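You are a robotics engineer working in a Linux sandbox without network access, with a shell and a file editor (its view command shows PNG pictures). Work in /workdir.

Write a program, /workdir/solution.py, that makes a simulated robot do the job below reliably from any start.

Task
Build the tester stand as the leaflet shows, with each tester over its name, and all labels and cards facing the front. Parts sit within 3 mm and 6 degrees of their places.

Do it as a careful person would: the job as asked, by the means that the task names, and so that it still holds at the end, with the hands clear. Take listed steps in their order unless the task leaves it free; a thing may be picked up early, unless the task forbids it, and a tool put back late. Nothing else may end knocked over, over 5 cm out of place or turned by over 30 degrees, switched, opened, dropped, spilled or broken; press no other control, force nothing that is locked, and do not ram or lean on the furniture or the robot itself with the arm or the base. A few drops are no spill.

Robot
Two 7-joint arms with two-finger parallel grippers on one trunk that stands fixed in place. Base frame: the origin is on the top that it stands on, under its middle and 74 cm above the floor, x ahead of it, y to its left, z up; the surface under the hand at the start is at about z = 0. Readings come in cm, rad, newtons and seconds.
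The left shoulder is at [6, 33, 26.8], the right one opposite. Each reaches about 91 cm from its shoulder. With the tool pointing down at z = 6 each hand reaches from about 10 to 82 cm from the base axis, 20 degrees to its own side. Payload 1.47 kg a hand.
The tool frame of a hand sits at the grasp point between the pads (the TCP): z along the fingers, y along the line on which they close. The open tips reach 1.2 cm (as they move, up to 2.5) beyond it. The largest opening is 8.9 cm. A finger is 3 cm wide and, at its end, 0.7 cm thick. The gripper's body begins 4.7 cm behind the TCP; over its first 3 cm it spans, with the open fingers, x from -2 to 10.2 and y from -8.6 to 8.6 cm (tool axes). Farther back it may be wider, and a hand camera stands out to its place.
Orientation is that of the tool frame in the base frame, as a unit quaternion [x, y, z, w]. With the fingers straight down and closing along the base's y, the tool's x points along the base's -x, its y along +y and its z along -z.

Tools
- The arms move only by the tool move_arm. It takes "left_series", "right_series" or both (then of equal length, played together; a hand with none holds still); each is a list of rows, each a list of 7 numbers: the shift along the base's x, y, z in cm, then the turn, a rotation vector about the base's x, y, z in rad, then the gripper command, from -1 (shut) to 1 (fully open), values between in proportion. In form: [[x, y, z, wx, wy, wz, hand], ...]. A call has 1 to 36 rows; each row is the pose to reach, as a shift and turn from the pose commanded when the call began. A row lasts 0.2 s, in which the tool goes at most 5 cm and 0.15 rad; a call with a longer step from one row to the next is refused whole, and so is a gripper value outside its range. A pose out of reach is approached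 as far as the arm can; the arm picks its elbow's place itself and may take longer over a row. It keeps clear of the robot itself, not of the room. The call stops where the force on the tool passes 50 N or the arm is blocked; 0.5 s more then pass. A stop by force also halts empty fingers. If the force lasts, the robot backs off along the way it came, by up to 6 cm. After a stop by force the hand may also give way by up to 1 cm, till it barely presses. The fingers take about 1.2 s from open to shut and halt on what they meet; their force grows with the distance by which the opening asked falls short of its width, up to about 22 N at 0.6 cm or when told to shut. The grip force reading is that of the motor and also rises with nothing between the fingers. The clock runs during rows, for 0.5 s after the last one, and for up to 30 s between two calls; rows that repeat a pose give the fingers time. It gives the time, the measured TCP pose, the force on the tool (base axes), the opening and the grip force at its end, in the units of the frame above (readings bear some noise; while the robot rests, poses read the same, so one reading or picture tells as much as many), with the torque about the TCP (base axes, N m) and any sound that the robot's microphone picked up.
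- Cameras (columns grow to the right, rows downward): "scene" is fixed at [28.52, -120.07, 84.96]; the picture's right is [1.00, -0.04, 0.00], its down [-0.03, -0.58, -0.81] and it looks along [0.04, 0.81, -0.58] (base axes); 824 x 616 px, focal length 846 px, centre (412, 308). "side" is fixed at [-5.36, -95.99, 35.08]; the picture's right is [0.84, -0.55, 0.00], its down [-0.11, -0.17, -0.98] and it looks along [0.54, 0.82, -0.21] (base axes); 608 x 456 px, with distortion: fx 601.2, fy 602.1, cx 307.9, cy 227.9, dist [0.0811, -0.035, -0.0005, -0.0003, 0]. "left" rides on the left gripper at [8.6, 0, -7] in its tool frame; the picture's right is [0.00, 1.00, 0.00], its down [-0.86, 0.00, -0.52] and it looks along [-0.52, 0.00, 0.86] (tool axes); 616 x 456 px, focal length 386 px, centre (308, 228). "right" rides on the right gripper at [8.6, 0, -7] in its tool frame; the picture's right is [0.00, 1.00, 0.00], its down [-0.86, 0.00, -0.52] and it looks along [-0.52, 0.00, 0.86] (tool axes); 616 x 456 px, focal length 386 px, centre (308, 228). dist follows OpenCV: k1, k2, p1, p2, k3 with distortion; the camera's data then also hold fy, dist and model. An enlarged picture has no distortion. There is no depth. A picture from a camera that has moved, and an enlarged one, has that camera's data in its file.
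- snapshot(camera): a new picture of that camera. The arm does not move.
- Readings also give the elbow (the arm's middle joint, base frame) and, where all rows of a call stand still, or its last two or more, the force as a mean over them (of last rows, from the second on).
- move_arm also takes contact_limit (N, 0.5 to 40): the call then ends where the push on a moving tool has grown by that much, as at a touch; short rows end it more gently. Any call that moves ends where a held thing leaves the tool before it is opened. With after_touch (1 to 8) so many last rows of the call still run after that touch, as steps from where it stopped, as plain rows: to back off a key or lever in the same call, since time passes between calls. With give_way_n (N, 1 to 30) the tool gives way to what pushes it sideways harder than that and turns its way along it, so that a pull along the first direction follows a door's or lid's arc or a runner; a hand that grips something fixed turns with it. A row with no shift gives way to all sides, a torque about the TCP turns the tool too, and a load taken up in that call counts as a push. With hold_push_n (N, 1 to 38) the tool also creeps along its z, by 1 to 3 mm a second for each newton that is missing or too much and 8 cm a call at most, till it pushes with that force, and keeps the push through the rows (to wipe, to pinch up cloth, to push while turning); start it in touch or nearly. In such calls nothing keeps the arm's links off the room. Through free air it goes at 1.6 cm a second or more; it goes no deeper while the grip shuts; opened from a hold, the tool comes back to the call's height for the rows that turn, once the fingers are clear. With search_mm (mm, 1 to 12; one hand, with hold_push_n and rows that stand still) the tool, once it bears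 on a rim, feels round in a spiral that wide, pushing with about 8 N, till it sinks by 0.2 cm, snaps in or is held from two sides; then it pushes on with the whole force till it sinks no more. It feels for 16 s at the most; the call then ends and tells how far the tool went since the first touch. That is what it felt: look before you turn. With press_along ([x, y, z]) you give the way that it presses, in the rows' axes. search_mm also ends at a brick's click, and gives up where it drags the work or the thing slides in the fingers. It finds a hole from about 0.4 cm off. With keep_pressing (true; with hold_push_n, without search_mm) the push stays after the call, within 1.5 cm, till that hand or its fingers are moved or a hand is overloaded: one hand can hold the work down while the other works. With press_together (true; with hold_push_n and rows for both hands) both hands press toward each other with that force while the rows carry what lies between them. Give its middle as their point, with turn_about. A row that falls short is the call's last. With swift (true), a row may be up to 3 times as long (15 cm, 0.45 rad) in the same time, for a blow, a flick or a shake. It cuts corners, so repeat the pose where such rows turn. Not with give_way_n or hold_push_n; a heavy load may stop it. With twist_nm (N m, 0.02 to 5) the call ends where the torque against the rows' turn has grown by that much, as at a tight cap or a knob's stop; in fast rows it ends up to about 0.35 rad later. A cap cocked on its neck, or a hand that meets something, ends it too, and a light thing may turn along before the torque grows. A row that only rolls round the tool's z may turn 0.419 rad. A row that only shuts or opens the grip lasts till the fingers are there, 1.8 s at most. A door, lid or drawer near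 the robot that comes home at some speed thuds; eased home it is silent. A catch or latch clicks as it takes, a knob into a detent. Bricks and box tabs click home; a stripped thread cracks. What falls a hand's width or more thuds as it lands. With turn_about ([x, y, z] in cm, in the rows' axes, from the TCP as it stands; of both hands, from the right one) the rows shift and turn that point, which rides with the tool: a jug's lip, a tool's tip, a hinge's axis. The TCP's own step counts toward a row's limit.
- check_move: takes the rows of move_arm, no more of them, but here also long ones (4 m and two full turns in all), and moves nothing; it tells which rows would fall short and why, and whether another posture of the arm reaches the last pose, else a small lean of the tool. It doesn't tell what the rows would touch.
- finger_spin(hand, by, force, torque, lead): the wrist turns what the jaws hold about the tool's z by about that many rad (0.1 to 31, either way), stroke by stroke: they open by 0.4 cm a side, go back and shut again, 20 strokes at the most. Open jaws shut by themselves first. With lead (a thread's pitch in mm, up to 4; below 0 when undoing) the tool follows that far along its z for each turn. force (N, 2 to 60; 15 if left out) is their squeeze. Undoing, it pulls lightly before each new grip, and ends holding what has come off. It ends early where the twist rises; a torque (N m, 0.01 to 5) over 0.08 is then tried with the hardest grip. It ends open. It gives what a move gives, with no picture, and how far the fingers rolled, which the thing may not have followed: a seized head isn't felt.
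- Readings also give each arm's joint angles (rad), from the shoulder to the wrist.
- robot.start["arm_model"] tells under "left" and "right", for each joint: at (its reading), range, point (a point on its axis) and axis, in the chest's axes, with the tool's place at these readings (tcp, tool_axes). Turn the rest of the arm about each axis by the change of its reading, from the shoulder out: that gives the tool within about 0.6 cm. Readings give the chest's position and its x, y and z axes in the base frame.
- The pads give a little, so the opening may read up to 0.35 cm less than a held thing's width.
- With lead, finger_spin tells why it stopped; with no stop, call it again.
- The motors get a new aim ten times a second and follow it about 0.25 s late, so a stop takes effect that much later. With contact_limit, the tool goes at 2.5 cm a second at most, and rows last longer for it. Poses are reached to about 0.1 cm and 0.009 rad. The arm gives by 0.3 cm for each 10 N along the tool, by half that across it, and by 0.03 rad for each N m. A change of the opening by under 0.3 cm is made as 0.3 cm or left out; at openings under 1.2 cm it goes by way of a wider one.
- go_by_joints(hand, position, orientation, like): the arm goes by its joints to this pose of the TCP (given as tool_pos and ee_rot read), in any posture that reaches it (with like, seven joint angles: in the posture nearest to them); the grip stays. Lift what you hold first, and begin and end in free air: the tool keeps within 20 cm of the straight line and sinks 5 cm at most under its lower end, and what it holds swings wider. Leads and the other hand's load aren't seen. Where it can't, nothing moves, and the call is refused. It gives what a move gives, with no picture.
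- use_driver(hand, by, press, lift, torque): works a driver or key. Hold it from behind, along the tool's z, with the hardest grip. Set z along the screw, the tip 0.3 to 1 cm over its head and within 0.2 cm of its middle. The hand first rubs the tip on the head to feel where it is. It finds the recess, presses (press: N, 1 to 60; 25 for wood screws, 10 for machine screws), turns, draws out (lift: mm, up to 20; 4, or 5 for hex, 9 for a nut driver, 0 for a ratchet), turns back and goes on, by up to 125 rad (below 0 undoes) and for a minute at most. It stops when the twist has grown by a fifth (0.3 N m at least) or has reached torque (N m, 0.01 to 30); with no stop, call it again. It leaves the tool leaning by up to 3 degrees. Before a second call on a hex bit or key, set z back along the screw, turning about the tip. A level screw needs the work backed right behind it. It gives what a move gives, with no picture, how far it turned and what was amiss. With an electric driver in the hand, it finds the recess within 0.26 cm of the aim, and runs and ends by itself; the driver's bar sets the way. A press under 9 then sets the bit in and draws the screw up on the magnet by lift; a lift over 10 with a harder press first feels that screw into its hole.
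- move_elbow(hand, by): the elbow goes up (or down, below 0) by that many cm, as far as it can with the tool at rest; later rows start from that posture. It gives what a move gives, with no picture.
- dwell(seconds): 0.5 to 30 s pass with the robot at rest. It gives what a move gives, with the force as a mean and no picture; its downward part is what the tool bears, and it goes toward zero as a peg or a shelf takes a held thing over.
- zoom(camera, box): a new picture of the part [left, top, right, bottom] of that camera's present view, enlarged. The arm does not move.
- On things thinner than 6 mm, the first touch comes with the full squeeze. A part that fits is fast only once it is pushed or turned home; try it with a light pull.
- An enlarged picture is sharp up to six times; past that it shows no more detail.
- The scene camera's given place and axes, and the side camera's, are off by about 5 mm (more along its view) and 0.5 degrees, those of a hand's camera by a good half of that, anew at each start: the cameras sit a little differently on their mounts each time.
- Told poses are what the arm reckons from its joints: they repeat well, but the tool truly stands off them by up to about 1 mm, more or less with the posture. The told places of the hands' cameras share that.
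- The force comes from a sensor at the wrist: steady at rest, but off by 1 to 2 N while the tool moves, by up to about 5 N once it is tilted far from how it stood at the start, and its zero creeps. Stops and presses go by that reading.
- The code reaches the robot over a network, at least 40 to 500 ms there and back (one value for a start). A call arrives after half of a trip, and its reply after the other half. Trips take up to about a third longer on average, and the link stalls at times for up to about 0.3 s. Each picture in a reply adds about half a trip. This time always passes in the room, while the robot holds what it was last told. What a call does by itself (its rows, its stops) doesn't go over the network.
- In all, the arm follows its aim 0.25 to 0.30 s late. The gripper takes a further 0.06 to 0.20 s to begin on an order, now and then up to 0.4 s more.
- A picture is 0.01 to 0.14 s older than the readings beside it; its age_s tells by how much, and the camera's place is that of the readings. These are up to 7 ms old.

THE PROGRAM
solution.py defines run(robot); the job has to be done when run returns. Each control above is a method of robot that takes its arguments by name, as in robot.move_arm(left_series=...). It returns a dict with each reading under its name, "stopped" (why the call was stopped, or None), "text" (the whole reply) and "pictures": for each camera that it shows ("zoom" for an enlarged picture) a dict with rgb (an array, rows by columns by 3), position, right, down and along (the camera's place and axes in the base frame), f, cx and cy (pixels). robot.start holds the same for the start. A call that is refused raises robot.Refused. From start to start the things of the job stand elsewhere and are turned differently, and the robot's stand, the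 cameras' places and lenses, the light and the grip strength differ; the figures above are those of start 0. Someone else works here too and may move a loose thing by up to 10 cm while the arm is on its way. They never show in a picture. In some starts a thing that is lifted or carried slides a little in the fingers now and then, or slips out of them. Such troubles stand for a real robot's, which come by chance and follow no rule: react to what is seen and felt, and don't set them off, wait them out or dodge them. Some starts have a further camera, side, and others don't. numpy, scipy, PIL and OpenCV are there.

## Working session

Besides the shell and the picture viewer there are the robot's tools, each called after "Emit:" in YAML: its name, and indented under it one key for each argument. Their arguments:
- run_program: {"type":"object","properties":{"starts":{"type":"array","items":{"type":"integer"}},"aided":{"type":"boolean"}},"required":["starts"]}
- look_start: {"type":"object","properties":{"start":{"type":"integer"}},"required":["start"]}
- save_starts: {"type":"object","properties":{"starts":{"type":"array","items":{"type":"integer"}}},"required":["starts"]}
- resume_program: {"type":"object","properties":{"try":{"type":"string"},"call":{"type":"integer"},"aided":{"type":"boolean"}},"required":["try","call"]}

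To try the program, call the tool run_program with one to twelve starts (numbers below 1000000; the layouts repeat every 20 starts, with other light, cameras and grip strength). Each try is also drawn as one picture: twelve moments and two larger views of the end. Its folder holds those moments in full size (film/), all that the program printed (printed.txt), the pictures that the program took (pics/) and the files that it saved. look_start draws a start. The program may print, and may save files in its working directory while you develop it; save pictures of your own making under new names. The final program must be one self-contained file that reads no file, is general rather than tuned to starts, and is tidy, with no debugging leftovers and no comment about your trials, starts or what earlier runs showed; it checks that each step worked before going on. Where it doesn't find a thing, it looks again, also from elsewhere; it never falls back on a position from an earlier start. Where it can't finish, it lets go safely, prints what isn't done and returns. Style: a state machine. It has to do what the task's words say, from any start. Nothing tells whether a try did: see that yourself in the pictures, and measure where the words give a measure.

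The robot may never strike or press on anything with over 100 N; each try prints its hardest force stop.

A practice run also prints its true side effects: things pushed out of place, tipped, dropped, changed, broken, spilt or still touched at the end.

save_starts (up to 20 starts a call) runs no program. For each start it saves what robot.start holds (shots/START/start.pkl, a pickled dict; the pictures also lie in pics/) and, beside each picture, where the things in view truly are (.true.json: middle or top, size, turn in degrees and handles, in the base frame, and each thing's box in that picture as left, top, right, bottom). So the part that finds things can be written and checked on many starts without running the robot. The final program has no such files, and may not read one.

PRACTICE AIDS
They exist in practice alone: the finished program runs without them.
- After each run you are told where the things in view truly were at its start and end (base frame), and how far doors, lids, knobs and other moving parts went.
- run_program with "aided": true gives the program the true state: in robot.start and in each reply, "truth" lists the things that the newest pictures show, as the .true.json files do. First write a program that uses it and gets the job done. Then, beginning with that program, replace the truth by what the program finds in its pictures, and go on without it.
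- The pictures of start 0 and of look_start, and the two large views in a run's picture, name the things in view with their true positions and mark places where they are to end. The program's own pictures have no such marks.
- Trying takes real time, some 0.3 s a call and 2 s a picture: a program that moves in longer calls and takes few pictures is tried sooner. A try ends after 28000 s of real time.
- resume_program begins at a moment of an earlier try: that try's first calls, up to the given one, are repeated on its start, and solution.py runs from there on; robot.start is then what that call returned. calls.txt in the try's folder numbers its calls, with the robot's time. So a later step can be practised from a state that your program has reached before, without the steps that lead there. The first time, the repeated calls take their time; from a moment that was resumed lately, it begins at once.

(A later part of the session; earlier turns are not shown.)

```bash
cd /workdir && cat src/f_robot.py src/h_plan.py src/i_move.py
```

```text
# ---------------------------------------------------------------- the robot

SIDES = ("left", "right")
ROWS_PER_CALL = 36
WRIST = 24.7
ELBOW_HEIGHT = 50.0


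class Trouble(Exception):
    """A step did not work as meant."""


def other(side):
    return SIDES[1 - SIDES.index(side)]


def wrapped(degrees):
    return (degrees + 180) % 360 - 180


def hand_yaw(tool):
    """The hand's turn about the vertical; 0 with its camera toward the robot."""
    return np.degrees(np.arctan2(-tool[0, 1], tool[1, 1]))


def hand_pose(at, yaw=0.0, lean=0.0):
    return pose(at) @ spin(EZ, yaw - 90) @ spin(EX, lean) @ FINGERS_DOWN


@dataclass
class Leg:
    """A straight move of the tool, during which it turns about the vertical by the given angle."""
    start: np.ndarray
    end: np.ndarray
    turn: float = 0.0

    def poses(self, shares):
        rest = step_between(self.start, pose(self.end[:3, 3], (spin(EZ, -self.turn) @ self.end)[:3, :3]))
        poses = [stepped(self.start, share * rest) for share in shares]
        for share, T in zip(shares, poses):
            T[:3, :3] = spin(EZ, share * self.turn)[:3, :3] @ T[:3, :3]
        return poses

    def count(self, cm, degrees):
        rest = apart(self.start, spin(EZ, -self.turn) @ self.end)[1]
        return int(max(apart(self.start, self.end)[0] / cm, (abs(self.turn) + rest) / degrees)) + 1

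    def even(self, cm, degrees):
        count = self.count(cm, degrees)
        return self.poses(np.arange(1, count + 1) / count)

    def eased(self, cm, degrees):
        count = self.count(cm, degrees)
        pace = np.minimum(1, (1 + np.minimum(np.arange(count + 2), np.arange(count + 2)[::-1])) / 3)
        return self.poses(np.cumsum(pace) / pace.sum()) + [self.end]


class Rig:
    """The two arms and their cameras."""

    def __init__(self, robot):
        self.robot, self.reply = robot, robot.start
        self.opening = {side: OPEN for side in SIDES}
        self.mount = {side: Placed() for side in SIDES}
        self.lens, self.on_tool, self.shoulder, self.roll_sign = {}, {}, {}, {}
        for side in SIDES:
            self.lens[side] = View(robot.start["pictures"][side])
            self.on_tool[side] = inverse(self.tool(side)) @ self.lens[side].told
            model = robot.start["arm_model"][side]
            self.shoulder[side] = np.add(robot.start["chest position"], model["point"][0])
            self.roll_sign[side] = -np.sign(np.dot(model["axis"][6], self.tool(side)[:3, 2]))

    def tool(self, side):
        return pose(self.reply[side + "_tool_pos"], Rotation.from_quat(self.reply[side + "_ee_rot"]).as_matrix())

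    def width(self, side):
        return float(np.clip(self.reply[side + "_grip_width"], 0, OPEN))

    def roll(self, side):
        return np.degrees(self.reply[side + "_joint angles"][6])

    def rows(self, side, start, poses):
        rows, last = [], np.zeros(3)
        for T in poses:
            step = step_between(start, T)
            options = step[3:] + 2 * np.pi * np.outer((0, -1, 1), unit(step[3:]))
            last = options[np.argmin(np.linalg.norm(options - last, axis=1))]
            rows.append([*map(float, step[:3]), *map(float, last), 2 * self.opening[side] / OPEN - 1])
        return rows

    def reaches(self, side, legs):
        poses = [T for leg in legs for T in leg.even(25, 50)]
        try:
            reply = self.robot.check_move(**{side + "_series": self.rows(side, self.tool(side), poses)})
        except self.robot.Refused:
            return False
        return "fall short" not in reply["text"]

    def play(self, side, poses, **options):
        """Moves through the poses, one a row. Returns why the arm stopped early, or None."""
        start = self.tool(side)
        while poses:
            count = sum(1 for _ in itertools.takewhile(lambda T: apart(start, T)[1] < 165, poses[:ROWS_PER_CALL]))
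            rows = self.rows(side, start, poses[:count])
            self.reply = self.robot.move_arm(**{side + "_series": rows}, **options)
            start, poses = poses[count - 1], poses[count:]
            if self.reply["stopped"]:
                return self.reply["stopped"]
            distance, angle = apart(start, self.tool(side))
            if distance > 0.8 or angle > 3:
                return "fell short"
        return None

    def follow(self, side, legs, pace=4.0):
        stopped = self.play(side, [T for leg in legs for T in leg.eased(pace, 7.5)])
        sag = ELBOW_HEIGHT - self.reply[side + "_elbow"][2]
        if sag > 8 and not stopped:
            self.reply = self.robot.move_elbow(hand=side, by=float(sag))
        return stopped

    def weight(self, side):
        return -self.reply[side + "_contact_force"][2]

    def feel(self, side, target, pace, force):
        """Goes straight to the target, pace cm a row, but no further than a touch."""
        return self.play(side, Leg(self.tool(side), target).even(pace, 3), contact_limit=force)

    def go_by_joints(self, side, target):
        try:
            self.reply = self.robot.go_by_joints(
                hand=side, position=target[:3, 3].tolist(),
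                orientation=Rotation.from_matrix(target[:3, :3]).as_quat().tolist(),
                like=list(self.robot.start[side + "_joint angles"]))
        except self.robot.Refused as refusal:
            raise Trouble(f"the {side} arm can't get out of the way") from refusal

    def grip(self, side, opening):
        self.opening[side] = opening
        self.play(side, [self.tool(side)])

    def viewpoint(self, side, target, distance, yaw, lean, off_axis=0.0):
        """The tool pose at which the camera has the target that far away, off_axis degrees from its middle."""
        turn = hand_pose((0, 0, 0), yaw, lean)
        seen = carry(self.on_tool[side] @ spin(EX, off_axis), EZ * distance)
        return pose(target - carry(turn, seen)) @ turn

    def view(self, side, picture, error):
        hands = [Placed(self.tool(s), gripper_shape(self.width(s), s != side)) for s in SIDES]
        return View(picture, self.mount[side], error, hands)

    def snapshot(self, side, error=None):
        return self.view(side, self.robot.snapshot(camera=side)["pictures"][side], error)

    def close_up(self, side, points, margin=1.0, error=None):
        """An enlarged picture of what surrounds the points."""
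        lens = self.lens[side]
        lens.told, lens.mount = self.tool(side) @ self.on_tool[side], self.mount[side]
        pixels, depth = lens.project(np.atleast_2d(points))
        pad = margin * lens.f / np.median(depth)
        low, high = np.clip([pixels.min(axis=0) - pad, pixels.max(axis=0) + pad], 0, lens.size)
        size = lens.size * np.clip(np.max((high - low) / lens.size), 1 / 6, 1)
        if size[0] > 0.9 * lens.size[0]:
            return self.snapshot(side, error)
        corner = np.clip((low + high - size) / 2, 0, lens.size - size)
        reply = self.robot.zoom(camera=side, box=[int(v) for v in (*corner, *(corner + size))])
        return self.view(side, reply["pictures"]["zoom"], error)


# ---------------------------------------------------------------- planning

TIGHT, ROOMY = 0.3, 1.5
HOVER_GAP = 0.5
CARRY_GAP = 2.5
RELAY_COST = 2.0


def clearance(points, things, enough=3.0):
    """The least distance from the points to the table and the things, up to enough."""
    least = min(enough, points[:, 2].min())
    low, high = points.min(axis=0) - enough, points.max(axis=0) + enough
    for thing in things:
        corners = carry(thing.T, thing.corners)
        if np.all(corners.max(axis=0) > low) and np.all(corners.min(axis=0) < high):
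            local = carry(inverse(thing.T), points)
            local = local[box_distance(local, *thing.shape.bounds) < least]
            if len(local):
                least = min(least, thing.shape.distance(local).min())
    return least


def approach_clearance(tool, opening, things):
    """How near the gripper comes to anything as it goes straight down to the tool pose."""
    points = carry(tool, gripper_skin(opening))
    points = points[points[:, 2] < 23]
    least = clearance(points, things)
    for lift in (1.5, 3, 5, 7.5, 10, 13):
        if least > 0:
            least = min(least, clearance(points + EZ * lift, things))
    return least


@dataclass
class Load:
    """A part in a hand, and its pose in the tool frame."""
    part: Part
    grasp: Grasp
    held: np.ndarray
    origin: np.ndarray


@dataclass
class Plan:
    """Which hand takes a part, how, and where it sets it down: on its seat or, to grip it anew, aside."""
    side: str
    grasp: Grasp
    goal: np.ndarray
    final: bool
    cost: float


class Planner:
    def __init__(self, rig, kit):
        self.rig, self.kit = rig, kit

    def stretch_cost(self, side, tool):
        """Grows where the arm is too folded or too stretched for a pose."""
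        wrist = carry(tool, -EZ * WRIST)
        distance = np.linalg.norm(wrist - self.rig.shoulder[side])
        columns = np.array([shoulder[:2] for shoulder in self.rig.shoulder.values()])
        gap = np.linalg.norm(carry(tool, gripper_skin(3.0, 3.0))[:, None, :2] - columns, axis=-1).min()
        if not 19 < distance < 71 or gap < 5.5:
            return np.inf
        return (max(0, 28 - distance) / 5 + max(0, distance - 62) / 5 + max(0, 9 - gap) / 3
                + max(0, abs(self.easy_roll(side, tool)) - 160) / 50)

    def easy_roll(self, side, tool):
        """The wrist's roll at a pose with the elbow up; it is at its ends with the camera toward the elbow."""
        reach = carry(tool, -EZ * WRIST) - self.rig.shoulder[side]
        forearm = np.degrees(np.arctan2(reach[1], reach[0])) - 15 * np.sign(self.rig.shoulder[side][1])
        return wrapped(180 + self.rig.roll_sign[side] * (hand_yaw(tool) - forearm))

    def turns(self, side, start, end, roll):
        """The ways to turn from start to end, each with the wrist's roll after it, the likeliest first."""
        easy = self.easy_roll(side, end)
        nearest = wrapped(hand_yaw(end) - hand_yaw(start))
        options = []
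        for turn in (nearest, nearest - 360, nearest + 360):
            rough = roll + self.rig.roll_sign[side] * turn
            options.append((turn, rough + wrapped(easy - rough)))
        return sorted((option for option in options if abs(option[1]) < 215),
                      key=lambda option: abs(option[0]) + 12 * max(0, abs(option[1]) - 170))

    def route(self, start, end, turn, opening, load=None):
        """Up, across and down again, as low as leaves room for the hand and its load."""
        points = gripper_skin(round(opening, 1), 1.5)
        things = self.kit.obstacles(load and load.part)
        if load:
            points = np.vstack([points, carry(load.held, load.part.skin)])
        room = min(ROOMY, *(clearance(carry(T, points), things) - 0.05 for T in (start, end)))
        across = [Leg(start, end, turn)]
        for level in np.arange(max(start[2, 3], end[2, 3]), 55, 2.0):
            if all(clearance(carry(T, points), things) >= room for T in across[0].even(1.5, 7)):
                break
            across = [Leg(raised(start, level - start[2, 3]), raised(end, level - end[2, 3]), turn)]
            room = ROOMY
        legs = [Leg(start, across[0].start), *across, Leg(across[0].end, end)]
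        return [leg for leg in legs if leg is across[0] or apart(leg.start, leg.end)[0] > 0.05]

    def routes(self, side, end, load=None):
        start = self.rig.tool(side)
        for turn, _ in self.turns(side, start, end, self.rig.roll(side)):
            yield self.route(start, end, turn, self.rig.width(side), load)

    def lift_height(self, part, T):
        """How far a part has to rise from a pose to be clear of a holder, socket or pocket there."""
        skin = carry(T, part.skin)
        for lift in np.arange(CARRY_GAP, 14, 0.5):
            if clearance(skin + EZ * lift, self.kit.things(part)) > ROOMY:
                return lift
        return CARRY_GAP + part.depth

    def hover(self, part, grasp):
        """The pose above a grasp from which the fingers are clear of the part."""
        tool = part.T @ grasp.tool
        tips = carry(tool, gripper_skin(grasp.approach_opening, 1.5))[:, 2].min()
        return raised(tool, carry(part.T, part.corners)[:, 2].max() + 3.0 - tips)

    def grasp_costs(self, part, T, grasp, opening):
        """For each hand, how awkward it is to hold a part at a pose and to come and go there."""
        tool = T @ grasp.tool
        costs = np.array([self.stretch_cost(side, tool) for side in SIDES])
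        if tool[2, 2] > -0.45 or abs(tool[2, 1]) > 0.3 or costs.min() == np.inf:
            return costs + np.inf
        room = approach_clearance(tool, opening, self.kit.obstacles(part))
        return costs + (2.5 * max(0, 1.0 - room) if room > TIGHT else np.inf)

    def seats(self, part):
        seat = self.kit.stand.T @ part.seat
        return [seat] if part.faced else [seat, seat @ spin(EZ, 180)]

    def endings(self, part):
        """The grasps with which a part can be seated: each with the seat and the costs for both hands."""
        found = []
        for grasp, seat in itertools.product(part.grasps, self.seats(part)):
            costs = self.grasp_costs(part, raised(seat, part.drop), grasp, grasp.release_opening)
            if costs.min() < np.inf:
                found.append((grasp, seat, costs + grasp.cost + 0.5 * max(0, (seat @ grasp.tool)[0, 0] + 0.5)))
        return sorted(found, key=lambda ending: ending[2].min())

    def free_spots(self, part):
        """Level places, on the boards or the table, with room around them."""
        kit, spots = self.kit, []
        places = [kit.stand.T @ shift(x, y) for x in (-6, 0, 6) for y in (-10.5, 10.0)]
        if kit.tester_board.known:
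            places += [kit.tester_board.T @ shift(x, y, 0.6) for x in (-5.5, 0, 5.5) for y in (-4.5, 0, 4.5)]
        if kit.card_board.known:
            places.append(kit.card_board.T @ shift(z=0.8))
        for place in places:
            radius = np.hypot(*part.corners[0, :2]) + 0.8
            disc = np.vstack([oval(r, r, 2, np.arange(16) * np.pi / 8) for r in (radius / 2, radius)])
            if clearance(carry(place, np.c_[disc, np.full(len(disc), 0.4)]), kit.obstacles(part)) > 0.3:
                spots.append(place[:3, 3])
        return spots

    def direct_plans(self, part, endings):
        return [Plan(side, grasp, seat, True, cost) for grasp, seat, put in endings
                for side, cost in zip(SIDES, put + self.grasp_costs(part, part.T, grasp, grasp.approach_opening))]

    def relay_plans(self, part, endings):
        """Plans that stand a part somewhere from where a hand can take it to its seat."""
        takes = [(grasp, grasp.cost + self.grasp_costs(part, part.T, grasp, grasp.approach_opening))
                 for grasp in part.grasps]
        takes = sorted((take for take in takes if take[1].min() < np.inf), key=lambda take: take[1].min())
        stops = []
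        for at, turn in itertools.product(self.free_spots(part) if takes else [], (0, -45, 45, -90, 90)):
            goal = pose(at) @ spin(EZ, turn - 90)
            after = min(((put + self.grasp_costs(part, goal, grasp, grasp.approach_opening)).min()
                         for grasp, _, put in endings[:5]), default=np.inf)
            stops.append((after + abs(turn) / 180, goal))
        stops = sorted((stop for stop in stops if stop[0] < np.inf), key=lambda stop: stop[0])
        return [Plan(side, grasp, goal, False, RELAY_COST + after + cost / 2)
                for (after, goal), (grasp, take) in itertools.product(stops[:12], takes[:12])
                for side, cost in zip(SIDES, take + self.grasp_costs(part, goal, grasp, grasp.release_opening))]

    def plans(self, part):
        """All ways to get a part to its seat or nearer to it, the best first."""
        endings = self.endings(part)
        plans = self.direct_plans(part, endings)
        bias = {side: 0.3 * (np.sign(self.rig.shoulder[side][1]) != np.sign(part.T[1, 3])) for side in SIDES}

        def ranked(limit):
            return sorted((plan for plan in plans if plan.cost < limit), key=lambda plan: plan.cost + bias[plan.side])

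        limit = RELAY_COST + 1 + min((put.min() for _, _, put in endings), default=0)
        yield from ranked(limit)[:6]
        plans = [plan for plan in plans if plan.cost >= limit]
        if part.stands_alone:
            plans += self.relay_plans(part, endings)
        yield from ranked(np.inf)[:25]

    def workable(self, part, plan):
        """Whether the arm, from where it is, can go through the whole plan."""
        side, grasp = plan.side, plan.grasp
        here, hover, take = self.rig.tool(side), self.hover(part, grasp), part.T @ grasp.tool
        lifted = raised(take, self.lift_height(part, part.T))
        put = raised(plan.goal, plan.final * part.drop) @ grasp.tool
        above = raised(plan.goal, CARRY_GAP + plan.final * part.depth) @ grasp.tool
        load = Load(part, grasp, inverse(grasp.tool), part.T)
        for turn, roll in self.turns(side, here, hover, self.rig.roll(side)):
            legs = self.route(here, hover, turn, grasp.approach_opening) + [Leg(hover, take), Leg(take, lifted)]
            for onward, _ in self.turns(side, lifted, above, roll):
                if self.rig.reaches(side, legs + self.route(lifted, above, onward, grasp.width, load) + [Leg(above, put)]):
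                    return True
        return False


# ---------------------------------------------------------------- getting about

LOOK_FLOOR = 20.0


def bearing_merit(target, azimuth, elevation):
    """Rates a camera's place by how nearly it lies in a direction from the target (azimuth 0: in front)."""
    wanted = carry(spin(EZ, azimuth) @ spin(EY, elevation), -EX)
    return lambda eye: -np.degrees(np.arccos(np.clip(unit(eye - target) @ wanted, -1, 1))) / 15


class Mover:
    """Takes the hands along planned routes, the idle one out of the other's way."""

    def __init__(self, rig, planner):
        self.rig, self.planner = rig, planner
        self.working = None

    def hand(self, side):
        return Thing("hand", gripper_shape(self.rig.width(side), True), self.rig.tool(side))

    def go(self, side, end, load=None):
        """Returns whether there was a way."""
        for legs in self.planner.routes(side, end, load):
            if self.in_the_way(side, legs, load):
                if self.working == other(side):
                    continue
                self.park(other(side))
            if self.rig.reaches(side, legs):
                stopped = self.rig.follow(side, legs)
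                if stopped:
                    raise Trouble(f"the {side} hand was stopped on its way: {stopped}")
                return True
        return False

    def in_the_way(self, side, legs, load):
        """Whether the other hand is near a route."""
        points = gripper_skin(round(self.rig.width(side), 1), 3.0)
        if load:
            points = np.vstack([points, carry(load.held, load.part.corners)])
        swept = np.vstack([carry(T, points) for leg in legs for T in leg.even(4, 15)])
        hand, room = self.hand(other(side)), 3.0 if self.working == other(side) else 8.0
        return hand.shape.distance(carry(inverse(hand.T), swept)).min() < room

    def park(self, side):
        rig = self.rig
        home = hand_pose((34, 1.45 * rig.shoulder[side][1], 40))
        if apart(rig.tool(side), home)[0] < 3:
            return
        for legs in self.planner.routes(side, home):
            if rig.reaches(side, legs) and not rig.follow(side, legs):
                return
        self.unwind(side, home)

    def unwind(self, side, home):
        """Rises and goes to a pose in the posture that the arm had at the start."""
        rig = self.rig
        here = rig.tool(side)
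        rig.follow(side, [Leg(here, raised(here, max(0.0, 36 - here[2, 3])))])
        rig.go_by_joints(side, home)

    def vantages(self, side, target, distance, merit):
        """Tool poses, well above the work, from which the camera has the target in its middle."""
        planner, found = self.planner, []
        obstacles = planner.kit.obstacles() + [self.hand(other(side))] * (self.working == other(side))
        for yaw, lean in itertools.product(range(-135, 136, 15), (-30, -15, 0, 10, 20, 30)):
            tool = self.rig.viewpoint(side, target, distance, yaw, lean, 4)
            cost = planner.stretch_cost(side, tool) + abs(yaw) / 400
            if cost < np.inf:
                found.append((cost - merit(carry(tool, self.rig.on_tool[side][:3, 3])), tool))
        for _, tool in sorted(found, key=lambda entry: entry[0]):
            points = carry(tool, gripper_skin(round(self.rig.width(side), 1), 3.0))
            if points[:, 2].min() > LOOK_FLOOR and clearance(points, obstacles, 5.0) > 3.5:
                yield tool

    def look(self, side, target, distance, merit):
        """Brings a camera to the best place that it can reach. Returns whether it reached any."""
        return any(self.go(side, tool) for tool in itertools.islice(self.vantages(side, target, distance, merit), 8))

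    def nudge(self, side, target):
        """Corrects the tool's pose finely: a small lift on the way frees the joints of their friction."""
        here = self.rig.tool(side)
        way = Leg(raised(here, 0.3), raised(target, 0.4)).even(1.0, 3)
        stopped = self.rig.play(side, way + [way[-1], raised(target, 0.15), target, target])
        if stopped:
            raise Trouble(f"the {side} hand was stopped in a small move: {stopped}")
```

```bash
cd /workdir && cat src/j_eyes.py src/k_job.py
```

```text
# ---------------------------------------------------------------- looking

SEEN, SURE = 0.65, 0.9
MOUNT_ERROR = [0.3, 0.3, 0.3, 0.3, 0.3, 0.3]
ARM_ERROR = [0.05, 0.05, 0.05, 0.07, 0.07, 0.07]
ARMS_APART = [0.1, 0.1, 0.1, 0.12, 0.12, 0.12]
SOCKETED = [0.1, 0.1, 0.04, 0.4, 0.4, 1.0]
STANDING = [1.0, 1.0, 0.04, 0.2, 0.2, 10]
RESTING = [1.0, 1.0, 0.3, 4, 4, 10]
STAND_ERROR = [0.3, 0.3, 0.1, 0.15, 0.15, 1.0]
SEAT_ERROR = [0.1, 0.1, 0.2, 1.5, 1.5, 3]
GRIP_ERROR = [0.3, 0.08, 0.3, 0.7, 3.0, 2.0]
WIDE, NARROW = (1.0, 0.6, 0.3, 0.15, 0.1), (0.3, 0.15, 0.1)


class Eyes:
    """Keeps the poses of the things true to what the hands' cameras show."""

    def __init__(self, rig, kit, mover):
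        self.rig, self.kit, self.mover = rig, kit, mover

    def picture(self, side, thing, margin=2.0, error=None):
        return self.rig.close_up(side, carry(thing.T, thing.corners), margin, error)

    def settle(self, thing, views, spread, reaches):
        """Fits a thing to pictures, of which the last is trusted most. Returns the least support."""
        others = self.kit.things(thing)
        free = {thing: spread, **{view.error: (ARM_ERROR, view.told) for view in views[:-1]}}
        fit(views, [thing], free, reaches, others)
        return min(support([view], thing, others) for view in views)

    def ways_to_rest(self, thing):
        """How a thing may rest near its pose, the most bound first: each a pose and its likely error."""
        ways = [(socket @ spin(EZ, 180 * (socket[:3, 0] @ thing.T[:3, 0] < 0)), SOCKETED)
                for socket in self.kit.sockets(thing) if apart(socket, thing.T)[0] < 1.0]
        if tilt(thing.T) < 20:
            ways.append((levelled(thing.T, self.kit.floor(thing)), STANDING))
        return ways + [(thing.T, RESTING)] * isinstance(thing, Part)

    def best_rest(self, thing, views):
        """Gives a thing the pose that explains the pictures best. Returns their support."""
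        best, best_pose = 0.0, thing.T
        for (thing.T, spread), reaches in itertools.product(self.ways_to_rest(thing), (NARROW, WIDE)):
            score = self.settle(thing, views, spread, reaches)
            if score > best + 0.03:
                best, best_pose = score, thing.T
            if best > SURE:
                break
        thing.T = best_pose
        return best

    def track(self, side, thing):
        """Refines a thing's pose from where the hand is. Returns whether it is about where it was thought."""
        view, before = self.picture(side, thing), thing.T
        for views in [thing.views[-2:] + [view]] + [[view]] * bool(thing.views):
            if self.best_rest(thing, views) > SEEN:
                thing.views, thing.known = views, True
                self.kit.follow_stand()
                return True
            thing.T = before
        return False

    def overlook(self, side, at, azimuth=0.0, elevation=72.0, distance=42.0):
        at = np.array([at[0], at[1], 3.0])
        return self.mover.look(side, at, distance, bearing_merit(at, azimuth, elevation))

    def search(self, side, thing):
        """Looks for a thing from where the hand is."""
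        view = self.rig.snapshot(side)
        for guess in guesses(view, thing, self.kit):
            thing.T, thing.views = guess, []
            if self.track(side, thing):
                return True
        return False

    def find(self, thing, sides=None):
        """Finds a thing where it was, or else wherever it is."""
        was = thing.middle() if thing.known else self.kit.likely_place(thing)
        sides = sides or (SIDES if was[1] > 0 else SIDES[::-1])
        last_pose = thing.T
        places = [was, was, was] + [(26, y) for y in sorted((-26, 0, 26), key=lambda y: abs(y - was[1]))]
        for place, (azimuth, elevation) in zip(places, ((0, 70), (60, 58), (-60, 58), (0, 80), (0, 80), (0, 80))):
            for side in sides:
                if self.overlook(side, place, azimuth, elevation):
                    thing.T = last_pose
                    if thing.known and self.track(side, thing) or self.search(side, thing):
                        return side
                    break
        thing.T, thing.known = last_pose, False
        raise Trouble(f"the {thing.name} is not to be seen")

    def calibrate(self, side):
        """Finds how a camera sits on its hand, from views of the stand from several sides."""
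        stand, mount, views = self.kit.stand, self.rig.mount[side], []
        middle = carry(stand.T, EZ * STAND_TOP)
        for azimuth, elevation, distance in ((0, 82, 34), (-75, 58, 35), (0, 50, 38), (75, 58, 35)):
            if self.mover.look(side, middle, distance, bearing_merit(middle, azimuth, elevation)):
                views.append(self.picture(side, stand, 1.5))
        for errors, reaches in (({}, WIDE), ({view.error: (ARM_ERROR, view.told) for view in views}, NARROW[1:])):
            stand.T = levelled(stand.T, 0.0)
            fit(views, [stand], {stand: [1.0, 1.0, 0.03, 0.02, 0.02, 3.0], mount: MOUNT_ERROR, **errors}, reaches)
        stand.views = views[-2:]
        return len(views) > 2 and min(support([view], stand) for view in views) > SEEN

    def face_merit(self, part):
        """Rates a camera's place by how well it sees one of a part's two faces."""
        others = self.kit.things(part)

        def merit(eye):
            ray = unit(carry(inverse(part.T), eye) - EZ * part.height / 2)
            points = carry(part.T, part.label_points(-np.sign(ray[1]), 3))
            hidden = np.any([thing.hides(points.reshape(-1, 3), eye, 0.3) for thing in others], axis=0)
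            return 6 * abs(ray[1]) * (1 - 1.5 * hidden.mean())
        return merit

    def read_label(self, side, part):
        """Turns a part's frame so that its front is the printed face. Returns whether it could tell."""
        for hand in (side, other(side)):
            if self.mover.look(hand, part.middle(), 38, self.face_merit(part)) and self.track(hand, part):
                printed = shows_print(part.views[-1], part, self.kit.things(part))
                if printed is not None:
                    from_front = carry(inverse(part.T), part.views[-1].camera[:3, 3])[1] < 0
                    part.T = part.T @ spin(EZ, 0 if printed == from_front else 180)
                    return True
        return False

    def strays(self, side, *but):
        """The things in a hand's view that are no longer where they were."""
        view, things = self.rig.snapshot(side), self.kit.things()
        found = []
        for thing in self.kit.things(*but):
            match = EdgeMatch(view, thing, 0.3, things)
            whole = thing.shape.contour(carry(inverse(thing.T), view.camera[:3, 3]), view.f)[2].sum()
            if match.weight.sum() > 0.4 * whole and support([view], thing, things, 0.2) < 0.4:
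                found.append(thing)
        return found

    def watch_seat(self, watcher, part, azimuth):
        """Brings the free hand's camera to where it sees a part over its seat. Returns whether it could."""
        stand = self.kit.stand
        mouth = carry(stand.T @ part.seat, EZ * (part.depth + 1))
        keys = carry(raised(stand.T @ part.seat, part.depth + 0.3), part.corners[::2] * [1.05, 1.05, 0])
        blockers = self.kit.things(part, stand, *self.kit.posts) + [self.mover.hand(other(watcher))]
        outward = -np.sign(self.rig.shoulder[watcher][1])
        bearing = bearing_merit(mouth, heading(stand.T) + 90 + outward * (90 - azimuth), 40)

        def merit(eye):
            return bearing(eye) - 4 * np.any([thing.hides(keys, eye, 0.1) for thing in blockers], axis=0).mean()
        return self.mover.look(watcher, mouth, 40, merit)

    def seat_pictures(self, side, part):
        """Pictures of a part and its seat from one place: a wide one and close ones of what has to meet."""
        error, stand = Placed(), self.kit.stand
        mouth = raised(stand.T @ part.seat, part.depth)
        groups = np.split(part.corners[::2], 2 if part is self.kit.header else 1)
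        whole = np.vstack([carry(part.T, part.corners), carry(stand.T, stand.corners)])
        return [self.rig.close_up(side, whole, 1.0, error)] + [
            self.rig.close_up(side, np.vstack([carry(part.T, group), carry(mouth, group)]), 3.0, error)
            for group in groups]

    def fit_load(self, tool, load, views):
        """Finds how a part lies in the fingers, where it may have slid. Returns whether it is there."""
        part, others = load.part, self.kit.things(load.part)
        best, best_pose = SEEN, None
        for slide in SLIDES:
            part.T = tool @ slide @ load.held
            fit(views, [part], {part: (GRIP_ERROR, tool)}, WIDE[1:], others)
            score = support(views, part, others)
            if score > best + 0.02:
                best, best_pose = score, part.T
            if best > SURE - 0.05:
                break
        part.T = tool @ load.held if best_pose is None else best_pose
        load.held = inverse(tool) @ part.T
        return best_pose is not None

    def check_load(self, side, load):
        """Looks whether a hand still holds its part, and how."""
        tool = self.rig.tool(side)
        load.part.T = tool @ load.held
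        return self.fit_load(tool, load, [self.picture(side, load.part, 3.0)])

    def measure_load(self, side, load, azimuths):
        """Measures a held part against the stand with both hands' cameras. Returns whether both were seen."""
        kit, rig, part, stand = self.kit, self.rig, load.part, self.kit.stand
        tool = rig.tool(side)
        part.T, stand.T = tool @ load.held, levelled(stand.T, 0.0)
        watched = [view for azimuth in azimuths if self.watch_seat(other(side), part, azimuth)
                   for view in self.seat_pictures(other(side), part)]
        views = watched + self.seat_pictures(side, part)
        free = {stand: STAND_ERROR, part: (GRIP_ERROR, tool), **{view.error: (ARMS_APART, view.told) for view in watched}}
        mates = [mate for mate in kit.mates(part) if mate.seated]
        fit(views, [stand], {holder: free[holder] for holder in free if holder is not part}, WIDE, kit.things(stand))
        kit.follow_stand()
        if support(views, stand, kit.things(stand)) < SEEN:
            raise Trouble("the stand has moved")
        if not self.fit_load(tool, load, views):
            return False
        free.update({mate: SEAT_ERROR for mate in mates})
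        fit(views, [stand, part, *mates], free, NARROW[1:], kit.things())
        for mate in mates:
            mate.on_stand = inverse(stand.T) @ mate.T
        kit.follow_stand()
        load.held, stand.views = inverse(tool) @ part.T, []
        return True

    def measure_seated(self, part, sides):
        """Measures a part that was let go in its seat. Returns whether it is seen there."""
        kit, stand = self.kit, self.kit.stand
        views = [view for side in sides for view in self.seat_pictures(side, part)]
        free = {view.error: (ARMS_APART, view.told) for view in views}
        fit(views, [stand], free, NARROW, kit.things(stand))
        fit(views, [stand, part], {part: SEAT_ERROR, **free}, WIDE[1:], kit.things())
        return support(views, part, kit.things(part)) > SEEN


SLIDES = [np.eye(4)] + [shift(x, 0, z) @ spin(EY, turn) for x, z, turn in sorted(
    itertools.product((0, -0.8, 0.8), (0, 0.8, 1.6, -0.8), (0, -6, 6, -14, 14)),
    key=lambda v: abs(v[0]) + abs(v[1]) + abs(v[2]) / 8)[1:]]


# ---------------------------------------------------------------- the job

ROUNDS_PER_PART = 12
PLACE_TOLERANCE, TURN_TOLERANCE = 0.25, 5.0
TOUCH = 4.0
HEAVIEST_PART = 2.5


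class Job:
    """The state machine: each state is a method that returns the next one."""

    def __init__(self, robot):
        self.rig, self.kit = Rig(robot), Kit()
        self.planner = Planner(self.rig, self.kit)
        self.mover = Mover(self.rig, self.planner)
        self.eyes = Eyes(self.rig, self.kit, self.mover)
        self.part = self.plan = self.load = None
        self.tare = 0.0
        self.rounds = collections.Counter()

    def run(self):
        state = self.survey
        while state:
            try:
                state = state()
            except Trouble as trouble:
                print(f"Trouble: {trouble}.")
                state = self.recover

    @property
    def side(self):
        return self.plan.side

    def spend_round(self, what, limit):
        self.rounds[what] += 1
        return self.rounds[what] <= limit

    def survey(self):
        """Calibrates both cameras on the stand and finds the boards and parts."""
        kit, eyes = self.kit, self.eyes
        for side, board in zip(SIDES, (kit.card_board, kit.tester_board)):
            self.mover.park(other(side))
            for _ in range(3):
                eyes.find(kit.stand, [side])
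                if eyes.calibrate(side):
                    break
            else:
                raise Trouble("the stand can't be measured")
            eyes.find(board)
            for part in kit.parts:
                if kit.home(part) is board and not eyes.search(side, part):
                    eyes.find(part)
        return self.choose

    def choose(self):
        """Takes up the first step of the leaflet that is not done."""
        self.part = next((part for part in self.kit.parts if not part.seated), None)
        if self.part is None:
            return self.review
        return self.locate if self.spend_round(self.part, ROUNDS_PER_PART) else self.finish

    def locate(self):
        part = self.part
        side = self.eyes.find(part)
        if part.faced and not self.eyes.read_label(side, part):
            raise Trouble(f"the front of the {part.name} can't be told")
        return self.make_plan

    def make_plan(self):
        for plan in self.planner.plans(self.part):
            self.mover.park(other(plan.side))
            if self.planner.workable(self.part, plan):
                self.plan = plan
                return self.approach
        raise Trouble(f"no hand can take the {self.part.name}")

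    def approach(self):
        """Brings the open hand over the part and makes sure that nothing there was moved meanwhile."""
        part, grasp, side = self.part, self.plan.grasp, self.side
        planned = part.T
        self.rig.grip(side, grasp.approach_opening)
        if not self.mover.go(side, self.planner.hover(part, grasp)):
            raise Trouble(f"the way to the {part.name} is barred")
        strays = self.eyes.strays(side, part)
        if not self.eyes.track(side, part) or apart(planned, part.T)[0] > 0.6:
            strays.append(part)
        for thing in strays:
            self.eyes.find(thing)
        return self.choose if strays else self.take

    def take(self):
        rig, part, grasp, side = self.rig, self.part, self.plan.grasp, self.side
        self.mover.nudge(side, self.planner.hover(part, grasp))
        target = part.T @ grasp.tool
        if rig.feel(side, target, 0.5, TOUCH + 1):
            raise Trouble(f"the fingers met something at the {part.name}")
        if not self.eyes.track(side, part) or apart(target, part.T @ grasp.tool)[0] > 0.6:
            raise Trouble(f"the {part.name} is not between the fingers")
        if apart(rig.tool(side), part.T @ grasp.tool)[0] > 0.08:
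            self.mover.nudge(side, part.T @ grasp.tool)
        self.tare = rig.weight(side)
        rig.grip(side, 0.0)
        if abs(rig.width(side) - grasp.width + 0.15) > 0.45:
            raise Trouble(f"the grip on the {part.name} missed")
        self.load = Load(part, grasp, inverse(rig.tool(side)) @ part.T, part.T)
        self.mover.working, part.views = side, []
        return self.lift

    def lift(self):
        rig, side = self.rig, self.side
        stopped = rig.feel(side, raised(rig.tool(side), self.planner.lift_height(self.part, self.part.T)), 0.5, 12)
        if stopped:
            raise Trouble(f"lifting the {self.part.name} ended early: {stopped}")
        if rig.weight(side) - self.tare > HEAVIEST_PART:
            rig.feel(side, self.load.origin @ inverse(self.load.held), 0.2, TOUCH)
            self.let_go()
            raise Trouble(f"the {self.part.name} was caught on something")
        if not self.holds():
            raise Trouble(f"the {self.part.name} did not come up")
        return self.carry

    def holds(self):
        return (abs(self.rig.width(self.side) - self.load.grasp.width + 0.15) < 0.45
                and self.eyes.check_load(self.side, self.load))

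    def goal(self, height):
        """The tool pose that has the part that high over where it is to go."""
        goal = self.kit.seat_line(self.part, self.plan.goal) if self.plan.final else self.plan.goal
        return raised(goal, height) @ inverse(self.load.held)

    def carry(self):
        self.mover.working = None
        arrived = self.mover.go(self.side, self.goal(CARRY_GAP + self.plan.final * self.part.depth), self.load)
        self.mover.working = self.side
        if not arrived:
            raise Trouble(f"the way with the {self.part.name} is barred")
        self.part.T = self.rig.tool(self.side) @ self.load.held
        return self.align if self.plan.final else self.set_down

    def miss(self):
        """How far the part's foot is from lying straight over its mouth."""
        wanted = self.kit.seat_line(self.part, self.plan.goal)
        foot = self.part.corners[::2]
        now = self.rig.tool(self.side) @ self.load.held
        return np.linalg.norm((carry(now, foot) - carry(wanted, foot))[:, :2], axis=1).max()

    def align(self):
        """Measures the part against its seat and corrects till it hangs straight over it."""
        part, side, azimuths = self.part, self.side, [45, 8]
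        for round_ in range(5):
            if not self.eyes.measure_load(side, self.load, azimuths):
                raise Trouble(f"the {part.name} is not in the hand")
            azimuths.reverse()
            first_miss = self.miss()
            for _ in range(3):
                if round_ and self.miss() < part.slack:
                    break
                self.mover.nudge(side, self.goal(part.depth + HOVER_GAP))
            if round_ and first_miss < 3 * part.slack:
                return self.insert
        raise Trouble(f"the {part.name} does not come to rest over its seat")

    def insert(self):
        """Lowers the part, slowly through the mouth and onto the seat, till it bears."""
        rig, part, side = self.rig, self.part, self.side
        start = rig.tool(side)
        height = start[2, 3] - self.goal(0)[2, 3]
        end = part.drop or -0.3
        heights = [height]
        while heights[-1] > end:
            slow = heights[-1] > part.depth - 0.4 or heights[-1] < 0.8
            heights.append(max(end, heights[-1] - (0.1 if slow else 0.35)))
        rig.play(side, [raised(start, h - height) for h in heights[1:]], contact_limit=TOUCH)
        left = rig.tool(side)[2, 3] - self.goal(0)[2, 3]
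        if left < part.drop + 0.25:
            return self.release
        if not self.spend_round(part, ROUNDS_PER_PART):
            raise Trouble(f"the {part.name} does not go in")
        rig.feel(side, start, 0.4, 12)
        return self.align

    def set_down(self):
        rig, side = self.rig, self.side
        rig.feel(side, self.goal(0.6), 0.5, TOUCH)
        rig.feel(side, self.goal(-0.5), 0.1, TOUCH)
        self.let_go()
        return self.choose

    def let_go(self):
        rig, part, side, grasp = self.rig, self.part, self.side, self.load.grasp
        part.T = rig.tool(side) @ self.load.held
        rig.grip(side, grasp.release_opening)
        self.load = None
        here = rig.tool(side)
        rig.feel(side, raised(here, self.planner.hover(part, grasp)[2, 3] - here[2, 3]), 0.5, TOUCH + 2)

    def release(self):
        self.let_go()
        return self.verify

    def verify(self):
        part, stand = self.part, self.kit.stand
        part.T = self.kit.seat_line(part, self.plan.goal)
        seen = self.eyes.measure_seated(part, SIDES)
        self.mover.working = None
        distance, angle = min(apart(part.T, seat) for seat in self.planner.seats(part))
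        if not seen or distance > PLACE_TOLERANCE or angle > TURN_TOLERANCE:
            print(f"The {part.name} does not sit right.")
            return self.choose
        part.on_stand = inverse(stand.T) @ part.T
        return self.choose

    def review(self):
        return self.finish

    def recover(self):
        """Goes on with a part that is still held, or else gets the hands clear and looks anew."""
        if not self.spend_round("recover", 8):
            return self.finish
        if self.load and self.holds():
            self.withdraw(self.side)
            self.eyes.find(self.kit.stand, [other(self.side)])
            return self.carry
        if self.load:
            self.part.T, self.load = self.load.origin, None
        self.mover.working = None
        for side in SIDES:
            if self.rig.opening[side] == 0:
                self.rig.grip(side, self.plan.grasp.release_opening)
            self.withdraw(side)
        return self.choose if all(thing.known for thing in self.kit.parts) else self.survey

    def withdraw(self, side):
        here = self.rig.tool(side)
        if here[2, 3] < 22:
            self.rig.feel(side, raised(here, 22 - here[2, 3]), 0.5, 12)

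    def finish(self):
        for side in SIDES:
            self.mover.park(side)
        undone = [part.name for part in self.kit.parts if not part.seated]
        print("Not done: " + ", ".join(undone) + "." if undone else "The tester stand is built.")


def run(robot):
    Job(robot).run()
```

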